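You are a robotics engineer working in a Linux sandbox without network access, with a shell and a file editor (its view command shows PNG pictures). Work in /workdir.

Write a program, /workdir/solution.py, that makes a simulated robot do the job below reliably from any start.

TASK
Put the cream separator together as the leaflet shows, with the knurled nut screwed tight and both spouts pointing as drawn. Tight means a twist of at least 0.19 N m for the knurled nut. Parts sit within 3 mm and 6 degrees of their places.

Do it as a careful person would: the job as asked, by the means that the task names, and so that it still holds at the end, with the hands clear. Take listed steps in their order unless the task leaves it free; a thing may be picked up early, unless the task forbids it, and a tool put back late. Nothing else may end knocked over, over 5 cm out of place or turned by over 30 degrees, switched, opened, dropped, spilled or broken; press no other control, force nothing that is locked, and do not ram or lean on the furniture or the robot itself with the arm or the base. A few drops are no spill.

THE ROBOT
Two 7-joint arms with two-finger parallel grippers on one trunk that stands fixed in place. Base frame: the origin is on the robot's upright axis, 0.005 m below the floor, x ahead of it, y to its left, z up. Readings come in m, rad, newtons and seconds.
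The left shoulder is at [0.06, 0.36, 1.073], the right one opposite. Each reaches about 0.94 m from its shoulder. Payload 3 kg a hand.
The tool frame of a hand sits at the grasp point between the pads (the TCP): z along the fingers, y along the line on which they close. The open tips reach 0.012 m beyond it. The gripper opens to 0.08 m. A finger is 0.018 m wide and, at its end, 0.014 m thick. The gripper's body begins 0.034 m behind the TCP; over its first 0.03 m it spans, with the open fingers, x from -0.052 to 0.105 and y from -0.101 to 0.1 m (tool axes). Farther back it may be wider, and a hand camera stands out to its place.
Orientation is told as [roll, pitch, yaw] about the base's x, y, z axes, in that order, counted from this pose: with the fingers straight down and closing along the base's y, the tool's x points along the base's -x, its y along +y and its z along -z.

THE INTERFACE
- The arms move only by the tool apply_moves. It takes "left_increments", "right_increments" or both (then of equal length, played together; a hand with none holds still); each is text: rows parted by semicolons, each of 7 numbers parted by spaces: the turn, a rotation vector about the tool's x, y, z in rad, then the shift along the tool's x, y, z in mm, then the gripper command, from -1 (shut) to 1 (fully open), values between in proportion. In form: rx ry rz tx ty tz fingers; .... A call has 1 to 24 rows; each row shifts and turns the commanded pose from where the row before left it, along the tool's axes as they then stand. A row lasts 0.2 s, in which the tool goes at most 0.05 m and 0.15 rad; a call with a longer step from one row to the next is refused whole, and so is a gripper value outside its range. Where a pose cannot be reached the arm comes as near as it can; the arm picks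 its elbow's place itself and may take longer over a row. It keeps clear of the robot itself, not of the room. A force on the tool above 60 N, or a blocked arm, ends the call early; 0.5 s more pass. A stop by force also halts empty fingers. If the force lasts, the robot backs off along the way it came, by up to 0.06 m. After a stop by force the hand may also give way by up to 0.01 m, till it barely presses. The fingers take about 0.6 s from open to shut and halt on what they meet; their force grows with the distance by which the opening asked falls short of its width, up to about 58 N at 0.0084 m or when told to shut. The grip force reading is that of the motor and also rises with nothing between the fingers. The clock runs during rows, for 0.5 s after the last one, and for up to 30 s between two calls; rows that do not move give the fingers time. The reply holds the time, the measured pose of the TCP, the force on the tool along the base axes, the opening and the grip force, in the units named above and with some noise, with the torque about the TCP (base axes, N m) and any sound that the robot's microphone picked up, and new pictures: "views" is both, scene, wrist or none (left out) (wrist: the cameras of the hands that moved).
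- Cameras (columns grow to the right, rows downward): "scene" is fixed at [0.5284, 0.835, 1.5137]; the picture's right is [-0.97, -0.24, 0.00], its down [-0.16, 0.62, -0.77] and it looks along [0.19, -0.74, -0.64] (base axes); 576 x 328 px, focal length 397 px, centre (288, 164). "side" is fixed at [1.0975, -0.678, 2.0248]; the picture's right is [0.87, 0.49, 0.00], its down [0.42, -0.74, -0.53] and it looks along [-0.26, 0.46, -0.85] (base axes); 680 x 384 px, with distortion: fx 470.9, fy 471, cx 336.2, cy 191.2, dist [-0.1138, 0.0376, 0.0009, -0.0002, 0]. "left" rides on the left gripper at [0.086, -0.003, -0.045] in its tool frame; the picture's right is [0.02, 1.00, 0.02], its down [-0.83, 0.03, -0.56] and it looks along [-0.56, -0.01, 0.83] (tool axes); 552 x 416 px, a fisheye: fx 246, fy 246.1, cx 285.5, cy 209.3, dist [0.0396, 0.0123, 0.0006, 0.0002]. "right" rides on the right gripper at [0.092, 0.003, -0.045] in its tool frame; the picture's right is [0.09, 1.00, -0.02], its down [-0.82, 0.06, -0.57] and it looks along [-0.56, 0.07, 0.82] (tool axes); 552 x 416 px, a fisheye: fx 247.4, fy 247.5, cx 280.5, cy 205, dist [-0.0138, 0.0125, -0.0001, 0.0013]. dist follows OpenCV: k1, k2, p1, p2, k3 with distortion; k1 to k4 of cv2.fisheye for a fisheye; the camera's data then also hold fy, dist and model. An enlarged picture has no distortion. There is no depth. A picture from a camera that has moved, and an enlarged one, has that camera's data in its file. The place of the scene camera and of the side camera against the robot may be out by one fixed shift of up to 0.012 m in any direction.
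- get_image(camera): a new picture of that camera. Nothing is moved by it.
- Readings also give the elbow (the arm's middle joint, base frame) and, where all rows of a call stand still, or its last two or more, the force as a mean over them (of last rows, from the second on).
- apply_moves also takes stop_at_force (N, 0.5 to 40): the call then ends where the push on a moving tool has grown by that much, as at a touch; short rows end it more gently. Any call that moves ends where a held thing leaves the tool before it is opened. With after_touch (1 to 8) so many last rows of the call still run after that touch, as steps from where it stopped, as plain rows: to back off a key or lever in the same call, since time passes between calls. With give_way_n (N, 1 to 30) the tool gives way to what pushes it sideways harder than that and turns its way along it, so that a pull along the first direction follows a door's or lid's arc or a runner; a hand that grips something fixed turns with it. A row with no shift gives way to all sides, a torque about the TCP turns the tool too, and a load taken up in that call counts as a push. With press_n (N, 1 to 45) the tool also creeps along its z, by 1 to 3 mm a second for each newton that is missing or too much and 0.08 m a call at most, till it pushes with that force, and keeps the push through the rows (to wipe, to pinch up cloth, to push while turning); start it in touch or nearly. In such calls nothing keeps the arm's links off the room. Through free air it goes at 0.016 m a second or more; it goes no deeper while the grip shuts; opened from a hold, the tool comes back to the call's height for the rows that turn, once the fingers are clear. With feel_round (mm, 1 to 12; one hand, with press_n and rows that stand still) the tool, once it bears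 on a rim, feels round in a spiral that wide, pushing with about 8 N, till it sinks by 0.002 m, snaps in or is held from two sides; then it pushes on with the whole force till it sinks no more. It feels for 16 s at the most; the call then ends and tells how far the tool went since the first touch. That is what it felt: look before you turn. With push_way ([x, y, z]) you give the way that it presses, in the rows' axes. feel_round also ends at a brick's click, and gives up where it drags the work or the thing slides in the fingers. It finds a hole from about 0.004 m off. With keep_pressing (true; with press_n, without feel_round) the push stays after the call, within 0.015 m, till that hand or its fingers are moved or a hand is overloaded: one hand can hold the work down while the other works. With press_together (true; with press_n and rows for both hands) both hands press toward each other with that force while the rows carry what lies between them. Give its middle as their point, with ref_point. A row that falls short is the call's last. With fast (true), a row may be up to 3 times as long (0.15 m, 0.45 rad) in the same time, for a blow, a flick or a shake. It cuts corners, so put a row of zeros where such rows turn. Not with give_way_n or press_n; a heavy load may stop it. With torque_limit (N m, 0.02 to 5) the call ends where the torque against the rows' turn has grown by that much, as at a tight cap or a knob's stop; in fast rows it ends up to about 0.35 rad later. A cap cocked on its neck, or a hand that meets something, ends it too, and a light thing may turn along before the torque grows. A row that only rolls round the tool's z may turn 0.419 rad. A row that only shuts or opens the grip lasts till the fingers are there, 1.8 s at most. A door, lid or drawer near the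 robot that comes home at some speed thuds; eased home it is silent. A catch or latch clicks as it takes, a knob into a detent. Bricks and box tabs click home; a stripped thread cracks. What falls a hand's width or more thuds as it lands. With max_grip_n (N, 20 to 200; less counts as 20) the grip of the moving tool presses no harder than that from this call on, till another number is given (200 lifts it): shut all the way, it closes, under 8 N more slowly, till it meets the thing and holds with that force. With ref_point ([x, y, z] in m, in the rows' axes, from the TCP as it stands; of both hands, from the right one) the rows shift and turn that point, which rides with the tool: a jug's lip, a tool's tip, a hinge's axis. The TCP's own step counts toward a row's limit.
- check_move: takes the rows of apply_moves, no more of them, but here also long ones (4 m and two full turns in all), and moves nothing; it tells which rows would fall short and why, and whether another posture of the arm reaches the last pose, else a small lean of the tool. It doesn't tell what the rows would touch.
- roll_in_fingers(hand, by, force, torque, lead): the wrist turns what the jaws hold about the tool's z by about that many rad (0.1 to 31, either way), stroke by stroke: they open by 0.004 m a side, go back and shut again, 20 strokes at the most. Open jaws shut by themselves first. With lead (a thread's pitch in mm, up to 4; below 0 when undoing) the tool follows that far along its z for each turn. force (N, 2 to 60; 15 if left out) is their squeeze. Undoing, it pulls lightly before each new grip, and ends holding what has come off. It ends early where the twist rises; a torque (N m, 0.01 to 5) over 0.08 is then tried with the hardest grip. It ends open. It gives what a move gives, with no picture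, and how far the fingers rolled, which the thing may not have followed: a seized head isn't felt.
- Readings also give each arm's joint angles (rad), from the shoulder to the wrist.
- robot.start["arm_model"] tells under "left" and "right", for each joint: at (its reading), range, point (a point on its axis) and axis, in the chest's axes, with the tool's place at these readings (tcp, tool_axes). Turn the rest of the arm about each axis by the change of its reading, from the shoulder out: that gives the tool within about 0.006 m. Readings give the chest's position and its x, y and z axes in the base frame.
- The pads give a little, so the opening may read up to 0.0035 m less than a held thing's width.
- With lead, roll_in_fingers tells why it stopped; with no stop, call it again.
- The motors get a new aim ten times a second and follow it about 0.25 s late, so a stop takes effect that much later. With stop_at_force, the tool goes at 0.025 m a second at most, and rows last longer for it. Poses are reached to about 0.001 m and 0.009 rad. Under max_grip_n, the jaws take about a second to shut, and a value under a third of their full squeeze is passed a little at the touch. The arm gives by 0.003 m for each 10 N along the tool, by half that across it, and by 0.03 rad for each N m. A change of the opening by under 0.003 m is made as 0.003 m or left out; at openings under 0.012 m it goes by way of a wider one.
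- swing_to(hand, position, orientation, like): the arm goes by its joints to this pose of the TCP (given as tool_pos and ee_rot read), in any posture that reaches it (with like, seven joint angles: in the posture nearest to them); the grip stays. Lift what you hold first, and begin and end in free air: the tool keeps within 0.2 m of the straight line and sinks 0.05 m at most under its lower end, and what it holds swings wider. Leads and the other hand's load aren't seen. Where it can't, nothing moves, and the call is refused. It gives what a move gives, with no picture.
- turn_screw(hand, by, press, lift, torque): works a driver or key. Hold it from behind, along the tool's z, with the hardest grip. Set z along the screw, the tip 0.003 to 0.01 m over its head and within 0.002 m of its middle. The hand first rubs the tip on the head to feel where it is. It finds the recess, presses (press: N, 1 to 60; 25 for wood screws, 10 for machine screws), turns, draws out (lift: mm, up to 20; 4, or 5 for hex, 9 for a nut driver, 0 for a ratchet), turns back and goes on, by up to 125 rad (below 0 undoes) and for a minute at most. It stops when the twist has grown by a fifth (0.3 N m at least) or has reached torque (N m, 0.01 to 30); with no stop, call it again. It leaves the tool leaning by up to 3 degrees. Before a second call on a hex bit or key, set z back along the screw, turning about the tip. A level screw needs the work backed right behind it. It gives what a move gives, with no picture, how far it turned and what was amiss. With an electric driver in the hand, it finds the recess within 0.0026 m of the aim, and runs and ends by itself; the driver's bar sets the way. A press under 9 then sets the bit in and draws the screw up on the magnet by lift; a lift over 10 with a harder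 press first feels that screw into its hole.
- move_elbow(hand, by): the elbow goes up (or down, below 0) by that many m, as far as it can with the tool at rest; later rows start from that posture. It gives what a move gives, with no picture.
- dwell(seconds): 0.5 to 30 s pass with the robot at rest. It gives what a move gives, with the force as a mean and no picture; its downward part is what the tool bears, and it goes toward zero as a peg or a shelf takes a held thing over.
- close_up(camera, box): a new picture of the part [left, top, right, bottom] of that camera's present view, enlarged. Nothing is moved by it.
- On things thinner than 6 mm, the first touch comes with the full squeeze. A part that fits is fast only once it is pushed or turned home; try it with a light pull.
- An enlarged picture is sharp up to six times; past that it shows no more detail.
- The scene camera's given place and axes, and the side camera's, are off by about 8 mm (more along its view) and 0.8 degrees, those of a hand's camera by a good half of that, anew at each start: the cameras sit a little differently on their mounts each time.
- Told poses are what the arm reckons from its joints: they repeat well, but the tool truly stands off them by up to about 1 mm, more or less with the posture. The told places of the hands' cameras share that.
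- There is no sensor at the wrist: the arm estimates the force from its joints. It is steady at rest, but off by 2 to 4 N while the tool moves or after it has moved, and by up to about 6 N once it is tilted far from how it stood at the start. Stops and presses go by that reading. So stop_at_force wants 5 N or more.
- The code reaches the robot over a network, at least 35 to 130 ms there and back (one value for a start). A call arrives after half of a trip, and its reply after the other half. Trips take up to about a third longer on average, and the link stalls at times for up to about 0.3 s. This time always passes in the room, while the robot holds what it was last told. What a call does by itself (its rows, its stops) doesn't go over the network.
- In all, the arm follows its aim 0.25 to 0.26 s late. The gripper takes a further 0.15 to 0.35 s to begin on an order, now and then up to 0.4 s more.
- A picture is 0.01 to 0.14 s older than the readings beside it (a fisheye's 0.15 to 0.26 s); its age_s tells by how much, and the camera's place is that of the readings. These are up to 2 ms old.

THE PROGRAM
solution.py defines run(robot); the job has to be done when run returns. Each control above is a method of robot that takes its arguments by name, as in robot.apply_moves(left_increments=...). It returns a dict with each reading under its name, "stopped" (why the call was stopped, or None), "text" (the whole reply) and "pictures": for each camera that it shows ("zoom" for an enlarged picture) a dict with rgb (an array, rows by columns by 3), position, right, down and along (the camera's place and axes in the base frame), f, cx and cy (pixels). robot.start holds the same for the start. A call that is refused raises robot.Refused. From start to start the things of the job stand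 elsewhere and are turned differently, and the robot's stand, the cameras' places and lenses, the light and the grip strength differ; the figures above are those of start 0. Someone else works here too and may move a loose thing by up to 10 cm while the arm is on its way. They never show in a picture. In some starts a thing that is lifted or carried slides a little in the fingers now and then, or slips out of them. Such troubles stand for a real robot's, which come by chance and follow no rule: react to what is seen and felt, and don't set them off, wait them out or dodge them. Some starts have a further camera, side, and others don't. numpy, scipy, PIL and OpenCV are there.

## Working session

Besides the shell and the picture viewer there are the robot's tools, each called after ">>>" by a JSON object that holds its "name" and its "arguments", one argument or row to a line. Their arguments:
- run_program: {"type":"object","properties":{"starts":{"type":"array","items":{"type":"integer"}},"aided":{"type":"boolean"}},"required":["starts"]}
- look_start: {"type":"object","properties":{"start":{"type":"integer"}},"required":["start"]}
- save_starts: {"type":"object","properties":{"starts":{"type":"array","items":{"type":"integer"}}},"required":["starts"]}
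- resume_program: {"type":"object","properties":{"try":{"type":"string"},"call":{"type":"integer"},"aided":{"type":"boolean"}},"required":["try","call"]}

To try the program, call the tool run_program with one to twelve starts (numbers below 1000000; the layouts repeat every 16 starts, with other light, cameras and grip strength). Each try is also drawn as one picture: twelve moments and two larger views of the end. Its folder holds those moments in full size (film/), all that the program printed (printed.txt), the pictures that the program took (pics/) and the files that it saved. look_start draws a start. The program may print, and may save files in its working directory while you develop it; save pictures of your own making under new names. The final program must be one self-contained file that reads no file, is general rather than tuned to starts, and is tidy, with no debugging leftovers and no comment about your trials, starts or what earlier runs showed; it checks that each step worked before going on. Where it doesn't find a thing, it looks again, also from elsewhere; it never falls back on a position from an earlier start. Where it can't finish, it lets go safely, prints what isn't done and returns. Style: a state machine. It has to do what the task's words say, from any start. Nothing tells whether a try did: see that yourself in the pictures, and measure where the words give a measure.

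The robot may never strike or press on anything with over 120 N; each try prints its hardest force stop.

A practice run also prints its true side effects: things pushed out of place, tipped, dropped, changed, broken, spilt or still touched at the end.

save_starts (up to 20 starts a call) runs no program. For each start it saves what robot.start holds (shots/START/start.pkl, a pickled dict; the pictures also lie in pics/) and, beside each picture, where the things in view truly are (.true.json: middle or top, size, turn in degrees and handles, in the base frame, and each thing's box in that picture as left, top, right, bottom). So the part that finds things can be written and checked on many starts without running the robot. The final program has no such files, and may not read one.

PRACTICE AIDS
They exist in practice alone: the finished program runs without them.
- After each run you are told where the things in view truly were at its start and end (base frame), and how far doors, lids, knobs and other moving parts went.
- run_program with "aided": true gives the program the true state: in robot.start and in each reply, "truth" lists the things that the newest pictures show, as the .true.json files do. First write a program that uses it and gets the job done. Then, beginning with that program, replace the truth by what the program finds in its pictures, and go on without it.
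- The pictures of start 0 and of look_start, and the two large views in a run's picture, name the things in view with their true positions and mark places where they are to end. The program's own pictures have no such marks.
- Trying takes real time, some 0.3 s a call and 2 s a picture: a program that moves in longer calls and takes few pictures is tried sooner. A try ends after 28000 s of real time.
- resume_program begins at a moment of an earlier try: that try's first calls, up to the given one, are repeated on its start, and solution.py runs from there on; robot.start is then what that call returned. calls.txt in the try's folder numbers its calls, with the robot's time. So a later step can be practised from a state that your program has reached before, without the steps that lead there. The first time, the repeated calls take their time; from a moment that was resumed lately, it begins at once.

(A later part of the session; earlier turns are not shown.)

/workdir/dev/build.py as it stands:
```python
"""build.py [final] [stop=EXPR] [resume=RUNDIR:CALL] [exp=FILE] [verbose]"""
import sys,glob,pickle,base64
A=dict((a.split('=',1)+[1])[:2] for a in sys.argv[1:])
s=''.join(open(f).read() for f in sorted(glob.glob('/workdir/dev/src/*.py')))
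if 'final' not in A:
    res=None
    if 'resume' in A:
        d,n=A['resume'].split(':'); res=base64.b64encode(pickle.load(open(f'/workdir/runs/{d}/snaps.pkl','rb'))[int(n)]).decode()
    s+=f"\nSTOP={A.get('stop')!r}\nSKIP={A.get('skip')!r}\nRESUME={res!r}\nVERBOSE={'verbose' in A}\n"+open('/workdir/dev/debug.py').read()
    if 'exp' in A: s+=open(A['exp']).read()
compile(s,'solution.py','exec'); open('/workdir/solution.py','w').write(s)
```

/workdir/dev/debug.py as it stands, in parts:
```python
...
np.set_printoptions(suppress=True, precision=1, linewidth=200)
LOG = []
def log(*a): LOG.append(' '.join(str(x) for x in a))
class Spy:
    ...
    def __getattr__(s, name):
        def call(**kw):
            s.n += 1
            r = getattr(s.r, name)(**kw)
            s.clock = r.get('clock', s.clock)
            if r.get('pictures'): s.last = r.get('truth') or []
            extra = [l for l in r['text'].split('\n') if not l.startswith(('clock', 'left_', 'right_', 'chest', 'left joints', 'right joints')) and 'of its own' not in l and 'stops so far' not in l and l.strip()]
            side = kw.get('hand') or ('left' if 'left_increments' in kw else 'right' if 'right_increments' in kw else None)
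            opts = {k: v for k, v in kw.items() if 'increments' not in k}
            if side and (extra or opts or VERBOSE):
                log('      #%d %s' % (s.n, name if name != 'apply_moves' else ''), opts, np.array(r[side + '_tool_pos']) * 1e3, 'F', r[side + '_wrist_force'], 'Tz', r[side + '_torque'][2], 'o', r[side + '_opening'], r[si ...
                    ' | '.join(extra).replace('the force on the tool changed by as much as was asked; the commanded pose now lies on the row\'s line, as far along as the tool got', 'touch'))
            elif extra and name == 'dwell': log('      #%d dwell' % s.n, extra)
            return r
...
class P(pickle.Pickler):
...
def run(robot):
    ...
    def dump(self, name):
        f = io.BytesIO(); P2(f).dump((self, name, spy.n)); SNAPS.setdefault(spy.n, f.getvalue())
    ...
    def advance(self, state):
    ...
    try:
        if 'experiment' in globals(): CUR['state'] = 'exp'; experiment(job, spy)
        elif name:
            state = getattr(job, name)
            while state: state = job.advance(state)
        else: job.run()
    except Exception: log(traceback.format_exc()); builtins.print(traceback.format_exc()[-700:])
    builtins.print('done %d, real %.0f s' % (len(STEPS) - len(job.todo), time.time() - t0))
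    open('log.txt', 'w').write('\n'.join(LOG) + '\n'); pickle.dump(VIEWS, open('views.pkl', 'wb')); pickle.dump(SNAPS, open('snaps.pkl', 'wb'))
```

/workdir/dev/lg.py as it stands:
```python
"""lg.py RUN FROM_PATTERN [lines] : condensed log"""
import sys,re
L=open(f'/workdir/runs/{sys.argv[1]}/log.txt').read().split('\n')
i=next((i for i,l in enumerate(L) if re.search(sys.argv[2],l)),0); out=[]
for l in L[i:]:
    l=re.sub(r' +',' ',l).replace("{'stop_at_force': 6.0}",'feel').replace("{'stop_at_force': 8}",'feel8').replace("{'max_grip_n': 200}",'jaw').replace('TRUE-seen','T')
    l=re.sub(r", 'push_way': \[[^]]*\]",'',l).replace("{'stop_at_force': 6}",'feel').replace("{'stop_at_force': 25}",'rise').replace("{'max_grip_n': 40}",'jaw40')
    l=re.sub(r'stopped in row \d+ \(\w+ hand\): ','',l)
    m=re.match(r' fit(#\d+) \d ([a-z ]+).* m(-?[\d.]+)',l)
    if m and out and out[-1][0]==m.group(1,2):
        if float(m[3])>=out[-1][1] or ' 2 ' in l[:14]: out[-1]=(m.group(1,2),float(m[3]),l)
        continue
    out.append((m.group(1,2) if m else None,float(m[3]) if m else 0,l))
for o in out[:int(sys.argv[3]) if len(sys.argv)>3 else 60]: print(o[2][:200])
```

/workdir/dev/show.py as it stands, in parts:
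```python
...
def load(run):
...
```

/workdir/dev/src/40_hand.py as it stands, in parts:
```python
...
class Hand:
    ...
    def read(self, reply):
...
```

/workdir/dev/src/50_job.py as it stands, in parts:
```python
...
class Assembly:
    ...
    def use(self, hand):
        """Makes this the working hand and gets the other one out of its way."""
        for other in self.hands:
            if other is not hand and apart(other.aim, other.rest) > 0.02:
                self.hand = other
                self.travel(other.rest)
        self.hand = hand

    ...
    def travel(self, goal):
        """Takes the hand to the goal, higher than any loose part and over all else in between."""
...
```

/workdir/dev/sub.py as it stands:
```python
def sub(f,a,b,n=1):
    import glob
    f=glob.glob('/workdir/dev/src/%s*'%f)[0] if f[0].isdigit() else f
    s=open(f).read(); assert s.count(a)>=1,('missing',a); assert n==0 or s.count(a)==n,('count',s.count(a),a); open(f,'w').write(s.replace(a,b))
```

>>> {"name": "run_program", "arguments": {
  "starts": [43,44,45,46,47,48],
  "aided": true
}}

```text
start 43: the program ran to its end; ended at 423 s after 208 calls; force stops 0; side effects: sep bowl on the floor; picture: runs/054_start43/film.png
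truly, at the start (base frame, m): bowl bottom middle [0.583, 0.009, 0.788], turned -79.0 degrees; rubber ring middle [0.696, -0.185, 0.771]; cone disc middle [0.605, -0.123, 0.778], turned 12.0 degrees; cone disc middle [0.621, -0.2, 0.778], turned -150.0 degrees; cone disc middle [0.638, -0.278, 0.778], turned -97.0 degrees; cone disc middle [0.654, -0.355, 0.778], turned -159.0 degrees; top disc middle [0.679, -0.107, 0.784], turned -101.0 degrees; bowl hood middle [0.856, -0.012, 0.775], turned -116.0 degrees; milk spout middle [0.906, -0.162, 0.777], turned 70.0 degrees; cream spout middle [0.59, 0.382, 0.768], turned -55.0 degrees; float chamber middle [0.781, 0.198, 0.773], turned -78.0 degrees; float middle [0.576, 0.116, 0.765], turned -118.0 degrees; milk tank middle [0.787, 0.418, 0.79], turned -61.0 degrees; tap plug middle [0.72, -0.361, 0.803], turned -67.0 degrees; knurled nut middle [0.711, -0.277, 0.766], turned -138.0 degrees; drying board middle [0.667, -0.231, 0.769], turned -78.0 degrees
truly, at the end (base frame, m): bowl bottom middle [0.527, -0.36, 0.033], turned 145.0 degrees; rubber ring middle [0.696, -0.185, 0.771]; cone disc middle [0.605, -0.123, 0.778], turned 12.0 degrees; cone disc middle [0.621, -0.2, 0.778], turned -150.0 degrees; cone disc middle [0.638, -0.278, 0.778], turned -97.0 degrees; cone disc middle [0.654, -0.355, 0.778], turned -159.0 degrees; top disc middle [0.679, -0.107, 0.784], turned -101.0 degrees; bowl hood middle [0.856, -0.012, 0.775], turned -116.0 degrees; milk spout middle [0.906, -0.162, 0.777], turned 70.0 degrees; cream spout middle [0.59, 0.382, 0.768], turned -55.0 degrees; float chamber middle [0.781, 0.198, 0.773], turned -78.0 degrees; float middle [0.576, 0.116, 0.765], turned -118.0 degrees; milk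 tank middle [0.787, 0.418, 0.79], turned -61.0 degrees; tap plug middle [0.72, -0.361, 0.803], turned -67.0 degrees; knurled nut middle [0.711, -0.277, 0.766], turned -138.0 degrees; drying board middle [0.667, -0.231, 0.769], turned -78.0 degrees
carry: the right arm was stopped on its way
look_for: the right arm was stopped on its way
look_for: the right arm was stopped on its way
survey: the right arm was stopped on its way
look_for: the right arm was stopped on its way
look_for: the right arm was stopped on its way
survey: the right arm was stopped on its way
FAIL bowl bottom @187
look_for: the right arm was stopped on its way
survey: the right arm was stopped on its way
survey: the right arm was stopped on its way
survey: the right arm was stopped on its way
survey: the right arm was stopped on its way
survey: the right arm was stopped on its way
survey: the right arm was stopped on its way
FAIL milk spout @208
done 9, real 404 s

start 44: the program ran to its end; ended at 4012 s after 1567 calls; force stops 1, the hardest at 60 N; side effects: sep disc4 was dropped, not set down; picture: runs/054_start44/film.png
truly, at the start (base frame, m): bowl bottom middle [0.851, -0.149, 0.784], turned -83.0 degrees; rubber ring middle [0.616, -0.334, 0.768]; cone disc middle [0.555, -0.259, 0.774], turned 54.0 degrees; cone disc middle [0.547, -0.33, 0.774], turned 54.0 degrees; cone disc middle [0.538, -0.401, 0.774], turned -100.0 degrees; cone disc middle [0.529, -0.472, 0.774], turned -2.0 degrees; top disc middle [0.624, -0.267, 0.78], turned 25.0 degrees; bowl hood middle [0.716, 0.102, 0.772], turned -88.0 degrees; milk spout middle [0.676, 0.25, 0.773], turned -110.0 degrees; cream spout middle [0.781, -0.347, 0.766], turned 88.0 degrees; float chamber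 middle [0.85, 0.004, 0.77], turned -91.0 degrees; float middle [0.575, -0.064, 0.763], turned -133.0 degrees; milk tank middle [0.858, 0.293, 0.786], turned -82.0 degrees; tap plug middle [0.601, -0.46, 0.797], turned -125.0 degrees; knurled nut middle [0.61, -0.406, 0.764], turned 54.0 degrees; drying board middle [0.576, -0.369, 0.766], turned -97.0 degrees
truly, at the end (base frame, m): bowl bottom middle [0.708, -0.089, 0.852], turned -46.0 degrees; rubber ring middle [0.708, -0.088, 0.827]; cone disc middle [0.708, -0.089, 0.835], turned 39.0 degrees; cone disc middle [0.708, -0.089, 0.844], turned 110.0 degrees; cone disc middle [0.708, -0.089, 0.839], turned -81.0 degrees; cone disc middle [0.555, -0.417, 0.777], turned 10.0 degrees; top disc middle [0.708, -0.089, 0.854], turned -40.0 degrees; bowl hood middle [0.887, 0.294, 0.772], turned 94.0 degrees; milk spout middle [0.695, -0.059, 0.836], turned 112.0 degrees; cream spout middle [0.688, -0.116, 0.872], turned -129.0 degrees; float chamber middle [0.708, -0.091, 0.906], turned 116.0 degrees; float middle [0.709, -0.092, 0.911], turned -120.0 degrees; milk tank middle [0.708, -0.091, 0.959], turned -126.0 degrees; tap plug middle [0.689, -0.283, 0.757], turned -6.0 degrees; knurled nut middle [0.61, -0.407, 0.764], turned 54.0 degrees; drying board middle [0.577, -0.372, 0.766], turned -97.0 degrees
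carry: the right arm was stopped on its way
carry: the right arm was stopped on its way
check: the rubber ring isn't seen on its seat
look_for: the rubber ring wasn't found
check: the rubber ring isn't seen on its seat
carry: the right arm was stopped on its way
approach: the cone disc is no longer where it was
take: the cone disc isn't between the fingers
carry: the right arm was stopped on its way
carry: the right arm was stopped on its way
choose: the cone disc can't be reached
carry: the right arm was stopped on its way
carry: the left arm was stopped on its way
approach: the bowl hood is no longer where it was
look_for: the bowl hood wasn't found
choose: the bowl hood can't be reached
choose: the bowl hood can't be reached
look_for: the right arm was stopped on its way
survey: the right arm was stopped on its way
FAIL bowl hood @973
carry: the left arm was stopped on its way
carry: the right arm was stopped on its way
choose: the float chamber can't be reached
choose: the float chamber can't be reached
choose: the float chamber can't be reached
carry: the left arm was stopped on its way
carry: the right arm was stopped on its way
carry: the left arm was stopped on its way
carry: the right arm was stopped on its way
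choose: the tap plug can't be reached
look_for: the tap plug wasn't found
choose: the tap plug can't be reached
choose: the tap plug can't be reached
choose: the tap plug can't be reached
choose: the tap plug can't be reached
FAIL tap plug @1567
done 14, real 4315 s

start 45: the program ran to its end; ended at 4468 s after 1769 calls; force stops 0; side effects: sep hood on the floor; sep hood was dropped, not set down; sep tank was dropped, not set down; sep chamber was dropped, not set down; sep disc4 was dropped, not set down; picture: runs/054_start45/film.png
truly, at the start (base frame, m): bowl bottom middle [0.832, -0.195, 0.784], turned -113.0 degrees; rubber ring middle [0.643, -0.306, 0.767]; cone disc middle [0.589, -0.217, 0.774], turned 134.0 degrees; cone disc middle [0.573, -0.291, 0.774], turned -57.0 degrees; cone disc middle [0.557, -0.364, 0.774], turned -20.0 degrees; cone disc middle [0.542, -0.438, 0.774], turned 21.0 degrees; top disc middle [0.66, -0.232, 0.78], turned 90.0 degrees; bowl hood middle [0.581, -0.034, 0.772], turned -114.0 degrees; milk spout middle [0.677, 0.244, 0.773], turned -108.0 degrees; cream spout middle [0.847, -0.361, 0.765], turned 99.0 degrees; float chamber middle [0.826, 0.019, 0.77], turned -72.0 degrees; float middle [0.675, 0.011, 0.762], turned -101.0 degrees; milk tank middle [0.883, 0.248, 0.786], turned -95.0 degrees; tap plug middle [0.597, -0.439, 0.798], turned -40.0 degrees; knurled nut middle [0.612, -0.362, 0.763], turned -90.0 degrees; drying board middle [0.601, -0.335, 0.765], turned -102.0 degrees
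truly, at the end (base frame, m): bowl bottom middle [0.706, -0.087, 0.856], turned -94.0 degrees; rubber ring middle [0.687, -0.205, 0.755]; cone disc middle [0.706, -0.087, 0.838], turned 106.0 degrees; cone disc middle [0.706, -0.087, 0.847], turned 106.0 degrees; cone disc middle [0.706, -0.087, 0.842], turned 136.0 degrees; cone disc middle [0.596, -0.338, 0.771], turned 27.0 degrees; top disc middle [0.807, -0.293, 0.764], turned -10.0 degrees; bowl hood middle [0.33, -0.466, 0.032], turned 147.0 degrees; milk spout middle [0.692, -0.057, 0.839], turned 113.0 degrees; cream spout middle [0.685, -0.116, 0.878], turned -128.0 degrees; float chamber middle [0.705, -0.09, 0.913], turned 155.0 degrees; float middle [0.675, 0.011, 0.762], turned -101.0 degrees; milk tank middle [0.706, -0.09, 0.969], turned -128.0 degrees; tap plug middle [0.642, 0.118, 0.788], turned -58.0 degrees; knurled nut middle [0.612, -0.363, 0.763], turned -89.0 degrees
carry: the right arm was stopped on its way
carry: the right arm was stopped on its way
check: the rubber ring isn't seen on its seat
look_for: the rubber ring wasn't found
look_for: the rubber ring wasn't found
look_for: the rubber ring wasn't found
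look_for: the rubber ring wasn't found
look_for: the rubber ring wasn't found
FAIL rubber ring @604
carry: the right arm was stopped on its way
carry: the right arm was stopped on its way
carry: the right arm was stopped on its way
line_up: the cone disc isn't seen in the hand
line_up: the cone disc isn't seen in the hand
approach: the cone disc is no longer where it was
carry: the right arm was stopped on its way
carry: the right arm was stopped on its way
look_for: the right arm was stopped on its way
look_for: the top disc wasn't found
survey: the left arm was stopped on its way
choose: the top disc can't be reached
look_for: the top disc wasn't found
survey: the right arm was stopped on its way
FAIL top disc @1231
carry: the right arm was stopped on its way
look_for: the right arm was stopped on its way
look_for: the right arm was stopped on its way
survey: the right arm was stopped on its way
look_for: the right arm was stopped on its way
look_for: the right arm was stopped on its way
survey: the right arm was stopped on its way
FAIL bowl hood @1337
carry: the left arm was stopped on its way
carry: the right arm was stopped on its way
check: the right arm was stopped on its way
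look_for: the right arm was stopped on its way
carry: the left arm was stopped on its way
choose: the float chamber can't be reached
choose: the float chamber can't be reached
survey: the right arm was stopped on its way
choose: the float can't be reached
look_for: the right arm was stopped on its way
look_for: the right arm was stopped on its way
survey: the right arm was stopped on its way
look_for: the right arm was stopped on its way
look_for: the right arm was stopped on its way
survey: the right arm was stopped on its way
FAIL float @1642
carry: the left arm was stopped on its way
carry: the right arm was stopped on its way
approach: the right arm was stopped on its way
survey: the right arm was stopped on its way
approach: the right arm was stopped on its way
approach: the right arm was stopped on its way
survey: the right arm was stopped on its way
FAIL tap plug @1769
done 14, real 4478 s

start 46: the program ran to its end; ended at 2241 s after 795 calls; force stops 0; side effects: sep bowl on the floor; sep bowl was dropped, not set down; sep milk spout was dropped, not set down; sep chamber was dropped, not set down; picture: runs/054_start46/film.png
truly, at the start (base frame, m): bowl bottom middle [0.584, -0.136, 0.772], turned -142.0 degrees; rubber ring middle [0.621, -0.382, 0.755]; cone disc middle [0.563, -0.295, 0.762], turned -126.0 degrees; cone disc middle [0.551, -0.369, 0.762], turned 32.0 degrees; cone disc middle [0.54, -0.444, 0.762], turned -80.0 degrees; cone disc middle [0.528, -0.518, 0.762], turned 141.0 degrees; top disc middle [0.635, -0.306, 0.769], turned 31.0 degrees; bowl hood middle [0.8, -0.329, 0.76], turned -111.0 degrees; milk spout middle [0.645, 0.164, 0.761], turned -100.0 degrees; cream spout middle [0.806, -0.485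, 0.753], turned 110.0 degrees; float chamber middle [0.808, 0.004, 0.758], turned -70.0 degrees; float middle [0.603, 0.002, 0.75], turned -121.0 degrees; milk tank middle [0.837, 0.159, 0.774], turned -124.0 degrees; tap plug middle [0.599, -0.529, 0.786], turned -161.0 degrees; knurled nut middle [0.62, -0.448, 0.751], turned -67.0 degrees; drying board middle [0.581, -0.412, 0.753], turned -99.0 degrees
truly, at the end (base frame, m): bowl bottom middle [0.324, 0.013, 0.032], turned -136.0 degrees; rubber ring middle [0.621, -0.382, 0.755]; cone disc middle [0.563, -0.295, 0.762], turned -126.0 degrees; cone disc middle [0.551, -0.369, 0.762], turned 32.0 degrees; cone disc middle [0.54, -0.444, 0.762], turned -80.0 degrees; cone disc middle [0.528, -0.518, 0.762], turned 141.0 degrees; top disc middle [0.635, -0.306, 0.769], turned 31.0 degrees; bowl hood middle [0.8, -0.329, 0.76], turned -111.0 degrees; milk spout middle [0.693, -0.126, 0.827], turned 108.0 degrees; cream spout middle [0.682, -0.185, 0.865], turned -130.0 degrees; float chamber middle [0.943, 0.1, 0.795], turned -83.0 degrees; float middle [0.603, 0.002, 0.75], turned -121.0 degrees; milk tank middle [0.834, 0.16, 0.774], turned -124.0 degrees; tap plug middle [0.599, -0.529, 0.786], turned -161.0 degrees; knurled nut middle [0.62, -0.448, 0.751], turned -67.0 degrees; leaflet middle [1.03, -0.043, 0.871], turned -96.0 degrees
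carry: the right arm was stopped on its way
choose: the bowl bottom can't be reached
look_for: the bowl bottom wasn't found
choose: the bowl bottom can't be reached
look_for: the left arm was stopped on its way
look_for: the right arm was stopped on its way
look_for: the right arm was stopped on its way
FAIL bowl bottom @441
approach: the right arm was stopped on its way
carry: the left arm was stopped on its way
carry: the right arm was stopped on its way
carry: the left arm was stopped on its way
look_for: the right arm was stopped on its way
look_for: the right arm was stopped on its way
look_for: the right arm was stopped on its way
look_for: the right arm was stopped on its way
look_for: the right arm was stopped on its way
survey: the right arm was stopped on its way
FAIL float chamber @795
done 11, real 2366 s

start 47: the program ran to its end; ended at 558 s after 247 calls; force stops 0; side effects: none; picture: runs/054_start47/film.png
truly, at the start (base frame, m): bowl bottom middle [0.834, -0.003, 0.784], turned -87.0 degrees; rubber ring middle [0.683, -0.204, 0.767]; cone disc middle [0.601, -0.135, 0.774], turned -98.0 degrees; cone disc middle [0.61, -0.211, 0.774], turned -60.0 degrees; cone disc middle [0.62, -0.288, 0.774], turned 31.0 degrees; cone disc middle [0.63, -0.365, 0.774], turned 73.0 degrees; top disc middle [0.674, -0.125, 0.781], turned -129.0 degrees; bowl hood middle [0.576, 0.04, 0.772], turned -101.0 degrees; milk spout middle [0.849, -0.265, 0.773], turned 68.0 degrees; cream spout middle [0.573, 0.367, 0.765], turned -95.0 degrees; float chamber middle [0.754, 0.222, 0.77], turned -68.0 degrees; float middle [0.608, 0.214, 0.762], turned -79.0 degrees; milk tank middle [0.746, 0.396, 0.786], turned -94.0 degrees; tap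 plug middle [0.719, -0.334, 0.799], turned -175.0 degrees; knurled nut middle [0.686, -0.268, 0.763], turned -35.0 degrees; drying board middle [0.652, -0.245, 0.765], turned -83.0 degrees
truly, at the end (base frame, m): bowl bottom middle [1.031, -0.082, 0.784], turned -114.0 degrees; rubber ring middle [0.683, -0.204, 0.767]; cone disc middle [0.601, -0.135, 0.774], turned -98.0 degrees; cone disc middle [0.61, -0.211, 0.774], turned -60.0 degrees; cone disc middle [0.62, -0.288, 0.774], turned 31.0 degrees; cone disc middle [0.63, -0.365, 0.774], turned 73.0 degrees; top disc middle [0.674, -0.125, 0.781], turned -129.0 degrees; bowl hood middle [0.576, 0.04, 0.772], turned -101.0 degrees; milk spout middle [0.754, -0.056, 0.804], turned 103.0 degrees; cream spout middle [0.573, 0.367, 0.765], turned -95.0 degrees; float chamber middle [0.754, 0.222, 0.77], turned -68.0 degrees; float middle [0.608, 0.214, 0.762], turned -79.0 degrees; milk tank middle [0.746, 0.396, 0.786], turned -94.0 degrees; tap plug middle [0.719, -0.334, 0.799], turned -175.0 degrees; knurled nut middle [0.686, -0.268, 0.763], turned -35.0 degrees; drying board middle [0.652, -0.245, 0.765], turned -83.0 degrees
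carry: the left arm was stopped on its way
choose: the bowl bottom can't be reached
choose: the bowl bottom can't be reached
choose: the bowl bottom can't be reached
choose: the bowl bottom can't be reached
choose: the bowl bottom can't be reached
survey: the right arm was stopped on its way
FAIL bowl bottom @216
carry: the right arm was stopped on its way
look_for: the right arm was stopped on its way
look_for: the right arm was stopped on its way
survey: the right arm was stopped on its way
look_for: the right arm was stopped on its way
look_for: the right arm was stopped on its way
survey: the right arm was stopped on its way
FAIL milk spout @247
done 9, real 578 s

start 48: the program ran to its end; ended at 1271 s after 498 calls; force stops 0; side effects: sep bowl on the floor; picture: runs/054_start48/film.png
truly, at the start (base frame, m): bowl bottom middle [0.596, 0.047, 0.782], turned -91.0 degrees; rubber ring middle [0.678, -0.29, 0.766]; cone disc middle [0.615, -0.208, 0.772], turned -163.0 degrees; cone disc middle [0.607, -0.282, 0.772], turned -16.0 degrees; cone disc middle [0.599, -0.357, 0.772], turned -140.0 degrees; cone disc middle [0.591, -0.431, 0.772], turned -45.0 degrees; top disc middle [0.686, -0.216, 0.778], turned -99.0 degrees; bowl hood middle [0.84, -0.152, 0.77], turned -92.0 degrees; milk spout middle [0.634, 0.315, 0.771], turned -94.0 degrees; cream spout middle [0.887, -0.294, 0.763], turned 75.0 degrees; float chamber middle [0.856, 0.061, 0.768], turned -142.0 degrees; float middle [0.578, 0.174, 0.76], turned -109.0 degrees; milk tank middle [0.849, 0.412, 0.784], turned -86.0 degrees; tap plug middle [0.648, -0.453, 0.796], turned -130.0 degrees; knurled nut middle [0.677, -0.378, 0.761], turned 103.0 degrees; drying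 board middle [0.639, -0.323, 0.763], turned -96.0 degrees
truly, at the end (base frame, m): bowl bottom middle [-0.181, 0.725, 0.042], turned -39.0 degrees; rubber ring middle [0.678, -0.29, 0.766]; cone disc middle [0.615, -0.208, 0.772], turned -163.0 degrees; cone disc middle [0.607, -0.282, 0.772], turned -16.0 degrees; cone disc middle [0.599, -0.357, 0.772], turned -140.0 degrees; cone disc middle [0.591, -0.431, 0.772], turned -45.0 degrees; top disc middle [0.686, -0.216, 0.778], turned -99.0 degrees; bowl hood middle [0.84, -0.151, 0.77], turned -92.0 degrees; milk spout middle [0.729, 0.073, 0.8], turned 143.0 degrees; cream spout middle [0.739, 0.279, 0.763], turned 128.0 degrees; float chamber middle [0.866, 0.06, 0.768], turned -144.0 degrees; float middle [0.578, 0.174, 0.76], turned -109.0 degrees; milk tank middle [0.849, 0.412, 0.784], turned -86.0 degrees; tap plug middle [0.648, -0.453, 0.796], turned -130.0 degrees; knurled nut middle [0.677, -0.378, 0.761], turned 103.0 degrees; drying board middle [0.639, -0.323, 0.763], turned -96.0 degrees
carry: the right arm was stopped on its way
choose: the bowl bottom can't be reached
choose: the bowl bottom can't be reached
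choose: the bowl bottom can't be reached
choose: the bowl bottom can't be reached
choose: the bowl bottom can't be reached
choose: the bowl bottom can't be reached
FAIL bowl bottom @335
carry: the left arm was stopped on its way
carry: the right arm was stopped on its way
carry: the right arm was stopped on its way
carry: the right arm was stopped on its way
check: the right arm was stopped on its way
look_for: the right arm was stopped on its way
survey: the right arm was stopped on its way
FAIL cream spout @498
done 10, real 1387 s
```

```bash
cd /workdir/dev; for r in 43 47; do python3 lg.py 054_start$r "PRINT DROP" 400 | grep -B7 -m1 "PRINT \(look_for\|survey\): the right arm" | cut -c1-200; grep -m3 "out of reach" ../runs/054_start$r/log.txt | tr -s ' ' | cut -c1-420; echo; done
```

```text
PRINT DROP bowl bottom 3 [657.6 24.9 915.4] 0.0
PRINT carry: the right arm was stopped on its way
@148 t317 r295 recover bowl bottom right
 #150 rise [658. 23. 940.1] F [-0.2, 1.0, -1.5] Tz -0.02 o 0.037 0.0 right hand out of reach, approached as far as the arm can: row 6 (row 6: joint 1 at its end (1 is at the shoulder); short by 0.005 
@150 t320 r297 look_for bowl bottom right
 #151 {} [661.6 21.3 952.5] F [-1.5, 0.6, -0.4] Tz 0.01 o 0.08 0.1 right hand out of reach, approached as far as the arm can: row 2 (row 2: joint 1 at its end (1 is at the shoulder); short by 0.007 m 
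PRINT look_for: the right arm was stopped on its way
 #146 {'max_grip_n': 200} [657.6 24.8 915.3] F [-0.9, 1.5, 0.1] Tz 0.02 o 0.0229 0.0 right hand out of reach, approached as far as the arm can: row 2 (row 2: joint 1 at its end (1 is at the shoulder); short by 0.009 m and 0.0 rad)
 #150 {'stop_at_force': 25} [658. 23. 940.1] F [-0.2, 1.0, -1.5] Tz -0.02 o 0.037 0.0 right hand out of reach, approached as far as the arm can: row 6 (row 6: joint 1 at its end (1 is at the shoulder); short by 0.005 m and 0.0 rad)
 #151 {} [661.6 21.3 952.5] F [-1.5, 0.6, -0.4] Tz 0.01 o 0.08 0.1 right hand out of reach, approached as far as the arm can: row 2 (row 2: joint 1 at its end (1 is at the shoulder); short by 0.007 m and 0.052 rad)

@184 t424 r459 recover bowl bottom right
 #185 rise [ 911.1 -105.4 960.3] F [1.2, 0.0, -0.4] Tz -0.02 o 0.08 0.0 
@185 t428 r461 survey bowl bottom right
 locate#206 1 first 0.70 cream spout [576.5 401.8 746.2] h-95.4 t0.1 m0.73 T [-0.5 0. 0.2] yaw -95.0 tilt 0 z [0.746, 0.783]
 locate#211 1 first 0.68 tap plug [ 719.6 -335. 755.8] h5.1 t0.1 m0.70 T [-0.5 1. 0.8] yaw -175.0 tilt 0 z [0.756, 0.841]
 locate#215 1 first 0.68 rubber ring [ 683.6 -204.1 764.8] h1.2 t0.3 m0.78 T [-0.5 0.1 0.3] yaw None tilt None z 0.769
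 #216 {} [ 910.1 -132.3 888.9] F [-1.1, -0.8, 0.4] Tz 0.17 o 0.08 0.1 right hand out of reach, approached as far as the arm can: row 13 (row 13: joint 1 at its end (1 is at the shoulder); short by 0.0
PRINT survey: the right arm was stopped on its way
 #216 {} [ 910.1 -132.3 888.9] F [-1.1, -0.8, 0.4] Tz 0.17 o 0.08 0.1 right hand out of reach, approached as far as the arm can: row 13 (row 13: joint 1 at its end (1 is at the shoulder); short by 0.008 m and 0.017 rad)
 #232 {} [ 710.9 -127.6 1083.5] F [-0.1, 0.1, -0.3] Tz 0.13 o 0.08 0.1 right hand out of reach, approached as far as the arm can: row 24 (row 24: joint 1 at its end (1 is at the shoulder); short by 0.005 m and 0.122 rad)
 #235 {} [ 711.5 -129.1 1087.5] F [-0.2, -0.9, -0.2] Tz 0.17 o 0.08 0.1 right hand out of reach, approached as far as the arm can: row 2 (row 2: joint 1 at its end (1 is at the shoulder); short by 0.009 m and 0.07 rad)
```

```bash
cd /workdir/dev; python3 -c "
import pickle,numpy as np
np.set_printoptions(suppress=True,precision=3,linewidth=200)
d=pickle.load(open('../shots/0/start.pkl','rb'))
for s in ('left','right'):
    m=d['arm_model'][s]; print(s,'at',m['at']); print(' range',m['range']); print(' point',np.array(m['point']).tolist()); print(' axis',np.array(m['axis']).round(2).tolist()); print(m['tcp'],m['tool_axes'])
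print([k for k in d])
"; sed -n '140,148p' ../runs/054_start43/calls.txt | cut -c1-150; grep -l "joint 1 at" ../runs/*/log.txt | tr '\n' ' '; grep -ho "joint [0-9] at its end\|(row [0-9]*: [a-z ]*[;(]" ../runs/*/log.txt | sed 's/row [0-9]*//' | sort | uniq -c; python3 lg.py 054_start43 "survey" 30 | grep locate | cut -c1-100
```

```text
left at [0.24679, 0.20159, 0.07645, 1.69978, -0.01571, 1.24006, 0.32882]
 range [[-2.86234, 2.86234], [-1.72788, 1.72788], [-2.86234, 2.86234], [0.10472, 3.03687], [-2.86234, 2.86234], [-0.57596, 3.12414], [-3.64774, 2.07694]]
 point [[0.06, 0.36, 0.0], [0.06, 0.36, 0.0], [0.1214, 0.3445, 0.3096], [0.198, 0.3187, 0.2931], [0.5678, 0.1948, 0.2468], [0.5678, 0.1948, 0.2468], [0.6512, 0.1664, 0.1398]]
 axis [[0.0, 0.0, -1.0], [0.24, 0.97, 0.0], [-0.19, 0.05, -0.98], [0.32, 0.95, -0.02], [-0.9, 0.3, 0.32], [0.32, 0.95, -0.0], [-0.0, 0.0, 1.0]]
[0.6512, 0.1664, 0.0398] [[-1.0, -0.002, -0.0006], [-0.002, 1.0, -0.0007], [0.0006, -0.0007, -1.0]]
right at [0.09721, -0.29514, 0.13439, 2.44817, 0.04712, 0.98681, 0.19984]
 range [[-2.86234, 2.86234], [-1.72788, 1.72788], [-2.86234, 2.86234], [0.10472, 3.03687], [-2.86234, 2.86234], [-0.57596, 3.12414], [-3.64774, 2.07694]]
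 point [[0.06, -0.36, 0.0], [0.06, -0.36, 0.0], [-0.0315, -0.3689, 0.3023], [0.0453, -0.3503, 0.3261], [0.403, -0.2738, 0.183], [0.403, -0.2738, 0.183], [0.4892, -0.2563, 0.076]]
 axis [[0.0, 0.0, 1.0], [-0.1, 1.0, 0.0], [-0.29, -0.03, 0.96], [-0.22, 0.97, -0.04], [0.82, 0.17, -0.55], [-0.2, 0.98, 0.0], [-0.0, 0.0, -1.0]]
[0.4891, -0.2563, -0.024] [[-1.0, -0.0001, 0.0004], [-0.0001, 1.0, 0.0002], [-0.0004, 0.0002, -1.0]]
['stopped', 'text', 'clock', 'left_tool_pos', 'left_ee_rot', 'left_wrist_force', 'left_torque', 'left_opening', 'left_grip_force', 'left_joint angles', 'left_elbow', 'right_tool_pos', 'right_ee_rot', 'right_wrist_force', 'right_torque', 'right_opening', 'right_grip_force', 'right_joint angles', 'right_elbow', 'chest position', 'chest axes', 'pictures', 'arm_model']
140 305.8 s apply_moves
141 306.9 s apply_moves
142 309.3 s apply_moves
143 310.4 s apply_moves
144 312.4 s apply_moves
145 313.8 s apply_moves
146 315.3 s apply_moves
147 316.2 s apply_moves
148 317.4 s apply_moves
../runs/054_start43/log.txt ../runs/054_start44/log.txt ../runs/054_start45/log.txt ../runs/054_start46/log.txt ../runs/054_start47/log.txt ../runs/054_start48/log.txt      23 (: the arm is stretched;
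     87 joint 1 at its end
 locate#67 1 first 0.68 float chamber [781.3 197.6 749. ] h14.7 t0.1 m0.65 T [-0.3 0.3 -0.2] yaw -78
 locate#71 1 first 0.66 milk tank [786.7 418.4 750.3] h-9.3 t0.3 m0.64 T [ 0.1 -0.3 -1.4] yaw -61.0 
 locate#76 1 first 0.64 plug holder [ 727.2 -339.8 759.1] h-1.5 t1.7 m0.34 
 locate#80 1 first 0.63 bowl bottom [583.7 9.3 748.5] h1.8 t0.1 m0.73 T [-0.7 -0.3 0.6] yaw -79.0 ti
 locate#84 1 first 0.61 tap plug [ 720.2 -361.2 759.4] h113.0 t0.2 m0.63 T [-0.3 0.1 0.4] yaw -67.0 
 locate#89 1 first 0.58 float [576. 115.6 749. ] h9.9 t0.4 m0.62 T [0.1 0.3 0.2] yaw -118.0 tilt 0 z
 locate#94 1 first 0.58 plug holder [ 727.5 -339.6 759.1] h1.3 t0.6 m0.40 
 locate#99 1 first 0.58 cream spout [570.3 412.4 748.9] h-55.5 t0.5 m0.62 T [-0.5 -1.2 0.2] yaw -55.
 locate#104 1 first 0.44 plug holder [ 726.8 -339.3 759.7] h1.8 t2.1 m0.40 
 locate#110 1 first 0.41 plug holder [995.7 270.7 775.5] h-1.8 t1.0 m0.18 
 locate#115 1 first 0.39 plug holder [ 596.1 -644.1 770. ] h4.6 t3.8 m0.08 
 locate#121 1 first 0.39 plug holder [996.1 270.9 775.4] h-0.5 t1.3 m0.17 
 locate#126 1 first 0.37 plug holder [ 610.1 -664.6 788.9] h1.8 t0.9 m0.11 
 locate#130 1 first 0.37 plug holder [ 612.3 -674.2 759.1] h-1.3 t3.6 m0.13 
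 locate#134 1 first 0.36 plug holder [1005.8 -669. 778.4] h-0.4 t2.4 m0.26 
```

```bash
cd /workdir/dev; python3 - <<'E'
from sub import sub
sub('debug.py',"            s.clock = r.get('clock', s.clock)\n","            s.clock = r.get('clock', s.clock)\n            if 'left_joint angles' in r: JOINTS.append([s.n, *r['left_joint angles'], *r['right_joint angles'], *r['left_tool_pos'], *r['right_tool_pos']])\n")
sub('debug.py',"LOG = []\n","LOG = []; JOINTS = []\n")
sub('debug.py',"pickle.dump(SNAPS, open('snaps.pkl', 'wb'))","pickle.dump(SNAPS, open('snaps.pkl', 'wb')); pickle.dump(JOINTS, open('joints.pkl', 'wb'))")
E
cat > x8.py <<'E'

def experiment(job, spy):
    state = job.find_base
    while state != job.choose: state = job.advance(state)
    hand = job.hands[0]; job.use(hand)
    job.travel(hand.rest); log('Q', hand.reply['right_joint angles'])
    like = list(spy.start['right_joint angles'])
    r = hand.read(spy.swing_to(hand='right', position=hand.reply['right_tool_pos'], orientation=hand.reply['right_ee_rot'], like=like))
    log('Q', r['text'])
E
python3 build.py exp=x8.py
```

```text
(no output)
```

>>> {"name": "run_program", "arguments": {
  "starts": [43],
  "aided": true
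}}

```text
start 43: the program ran to its end; ended at 287 s after 131 calls; force stops 0; side effects: none; picture: runs/055_start43/film.png
truly, at the start (base frame, m): bowl bottom middle [0.583, 0.009, 0.788], turned -79.0 degrees; rubber ring middle [0.696, -0.185, 0.771]; cone disc middle [0.605, -0.123, 0.778], turned 12.0 degrees; cone disc middle [0.621, -0.2, 0.778], turned -150.0 degrees; cone disc middle [0.638, -0.278, 0.778], turned -97.0 degrees; cone disc middle [0.654, -0.355, 0.778], turned -159.0 degrees; top disc middle [0.679, -0.107, 0.784], turned -101.0 degrees; bowl hood middle [0.856, -0.012, 0.775], turned -116.0 degrees; milk spout middle [0.906, -0.162, 0.777], turned 70.0 degrees; cream spout middle [0.59, 0.382, 0.768], turned -55.0 degrees; float chamber middle [0.781, 0.198, 0.773], turned -78.0 degrees; float middle [0.576, 0.116, 0.765], turned -118.0 degrees; milk tank middle [0.787, 0.418, 0.79], turned -61.0 degrees; tap plug middle [0.72, -0.361, 0.803], turned -67.0 degrees; knurled nut middle [0.711, -0.277, 0.766], turned -138.0 degrees; drying board middle [0.667, -0.231, 0.769], turned -78.0 degrees
truly, at the end (base frame, m): bowl bottom middle [0.583, 0.009, 0.788], turned -79.0 degrees; rubber ring middle [0.696, -0.185, 0.771]; cone disc middle [0.605, -0.123, 0.778], turned 12.0 degrees; cone disc middle [0.621, -0.2, 0.778], turned -150.0 degrees; cone disc middle [0.638, -0.278, 0.778], turned -97.0 degrees; cone disc middle [0.654, -0.355, 0.778], turned -159.0 degrees; top disc middle [0.679, -0.107, 0.784], turned -101.0 degrees; bowl hood middle [0.856, -0.012, 0.775], turned -116.0 degrees; milk spout middle [0.906, -0.162, 0.777], turned 70.0 degrees; cream spout middle [0.59, 0.382, 0.768],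 turned -55.0 degrees; float chamber middle [0.781, 0.198, 0.773], turned -78.0 degrees; float middle [0.576, 0.116, 0.765], turned -118.0 degrees; milk tank middle [0.787, 0.418, 0.79], turned -61.0 degrees; tap plug middle [0.72, -0.361, 0.803], turned -67.0 degrees; knurled nut middle [0.711, -0.277, 0.766], turned -138.0 degrees
done 0, real 263 s
```

```bash
cd /workdir/dev; d=$(ls ../runs | tail -1); grep -A24 -m1 "^Q" ../runs/$d/log.txt | grep -v "left_\|chest" | cut -c1-200; python3 -c "
import pickle,numpy as np
np.set_printoptions(suppress=True,precision=2,linewidth=200)
J=np.array(pickle.load(open('../runs/$d/joints.pkl','rb')))
last=None
for j in J:
    if last is None or abs(j[8]-last)>0.25: print(int(j[0]),j[8:15],j[18:21]); last=j[8]
"
```

```text
Q [1.817, 0.728, -2.454, 2.313, 0.443, 1.445, -0.831]
      #131 swing_to {'hand': 'right', 'position': [0.4193, -0.5191, 1.17], 'orientation': [0.003, -0.002, -0.002], 'like': [0.311, -0.211, 0.122, 2.327, 0.03, 1.023, 0.415]} [ 419.5 -519.3 1170.1] F [
Q clock: 287.2
right_tool_pos: [0.4195, -0.5193, 1.1701]
right_ee_rot: [0.007, -0.003, -0.002]
right_wrist_force: [-0.9, 1.9, 0.1]
right_torque: [-0.03, -0.02, -0.07]
right_opening: 0.08
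right_grip_force: 0.1
right_joint angles: [0.148, -0.597, -0.454, 2.328, -0.248, 1.365, -0.182]
right_elbow: [-0.05, -0.4131, 1.3762]
1 [ 0.31 -0.21  0.12  2.33  0.03  1.02  0.41] [ 0.49 -0.16  1.06]
8 [-0.02  0.41  0.46  1.86  0.07  0.71 -0.9 ] [ 0.67 -0.07  0.98]
10 [ 0.24  0.75  0.21  1.42 -0.12  0.85 -0.28] [ 0.75 -0.06  0.92]
14 [ 0.61  0.81  0.12  1.28 -0.17  0.92  0.43] [0.66 0.13 0.93]
26 [-0.03 -0.41 -0.12  2.35 -0.01  1.12 -0.19] [ 0.5  -0.43  1.14]
79 [ 0.24  0.54 -0.21  1.75  0.14  0.86  0.93] [ 0.72 -0.33  0.91]
81 [-0.02  0.51  0.06  1.79 -0.04  0.84 -0.58] [ 0.72 -0.34  0.91]
83 [ 0.23  0.54 -0.21  1.75  0.14  0.86  0.94] [ 0.72 -0.33  0.91]
85 [-0.03  0.38  0.02  1.85 -0.01  0.91 -0.61] [ 0.7  -0.37  0.96]
99 [ 0.26  0.52 -0.26  1.79  0.17  0.85 -0.71] [ 0.72 -0.34  0.91]
101 [ 0.51  0.6  -0.53  1.74  0.37  0.91  0.8 ] [ 0.72 -0.32  0.91]
122 [ 1.82  0.73 -2.45  2.31  0.44  1.45 -0.83] [ 0.42 -0.52  1.17]
131 [ 0.15 -0.6  -0.45  2.33 -0.25  1.36 -0.18] [ 0.42 -0.52  1.17]
```

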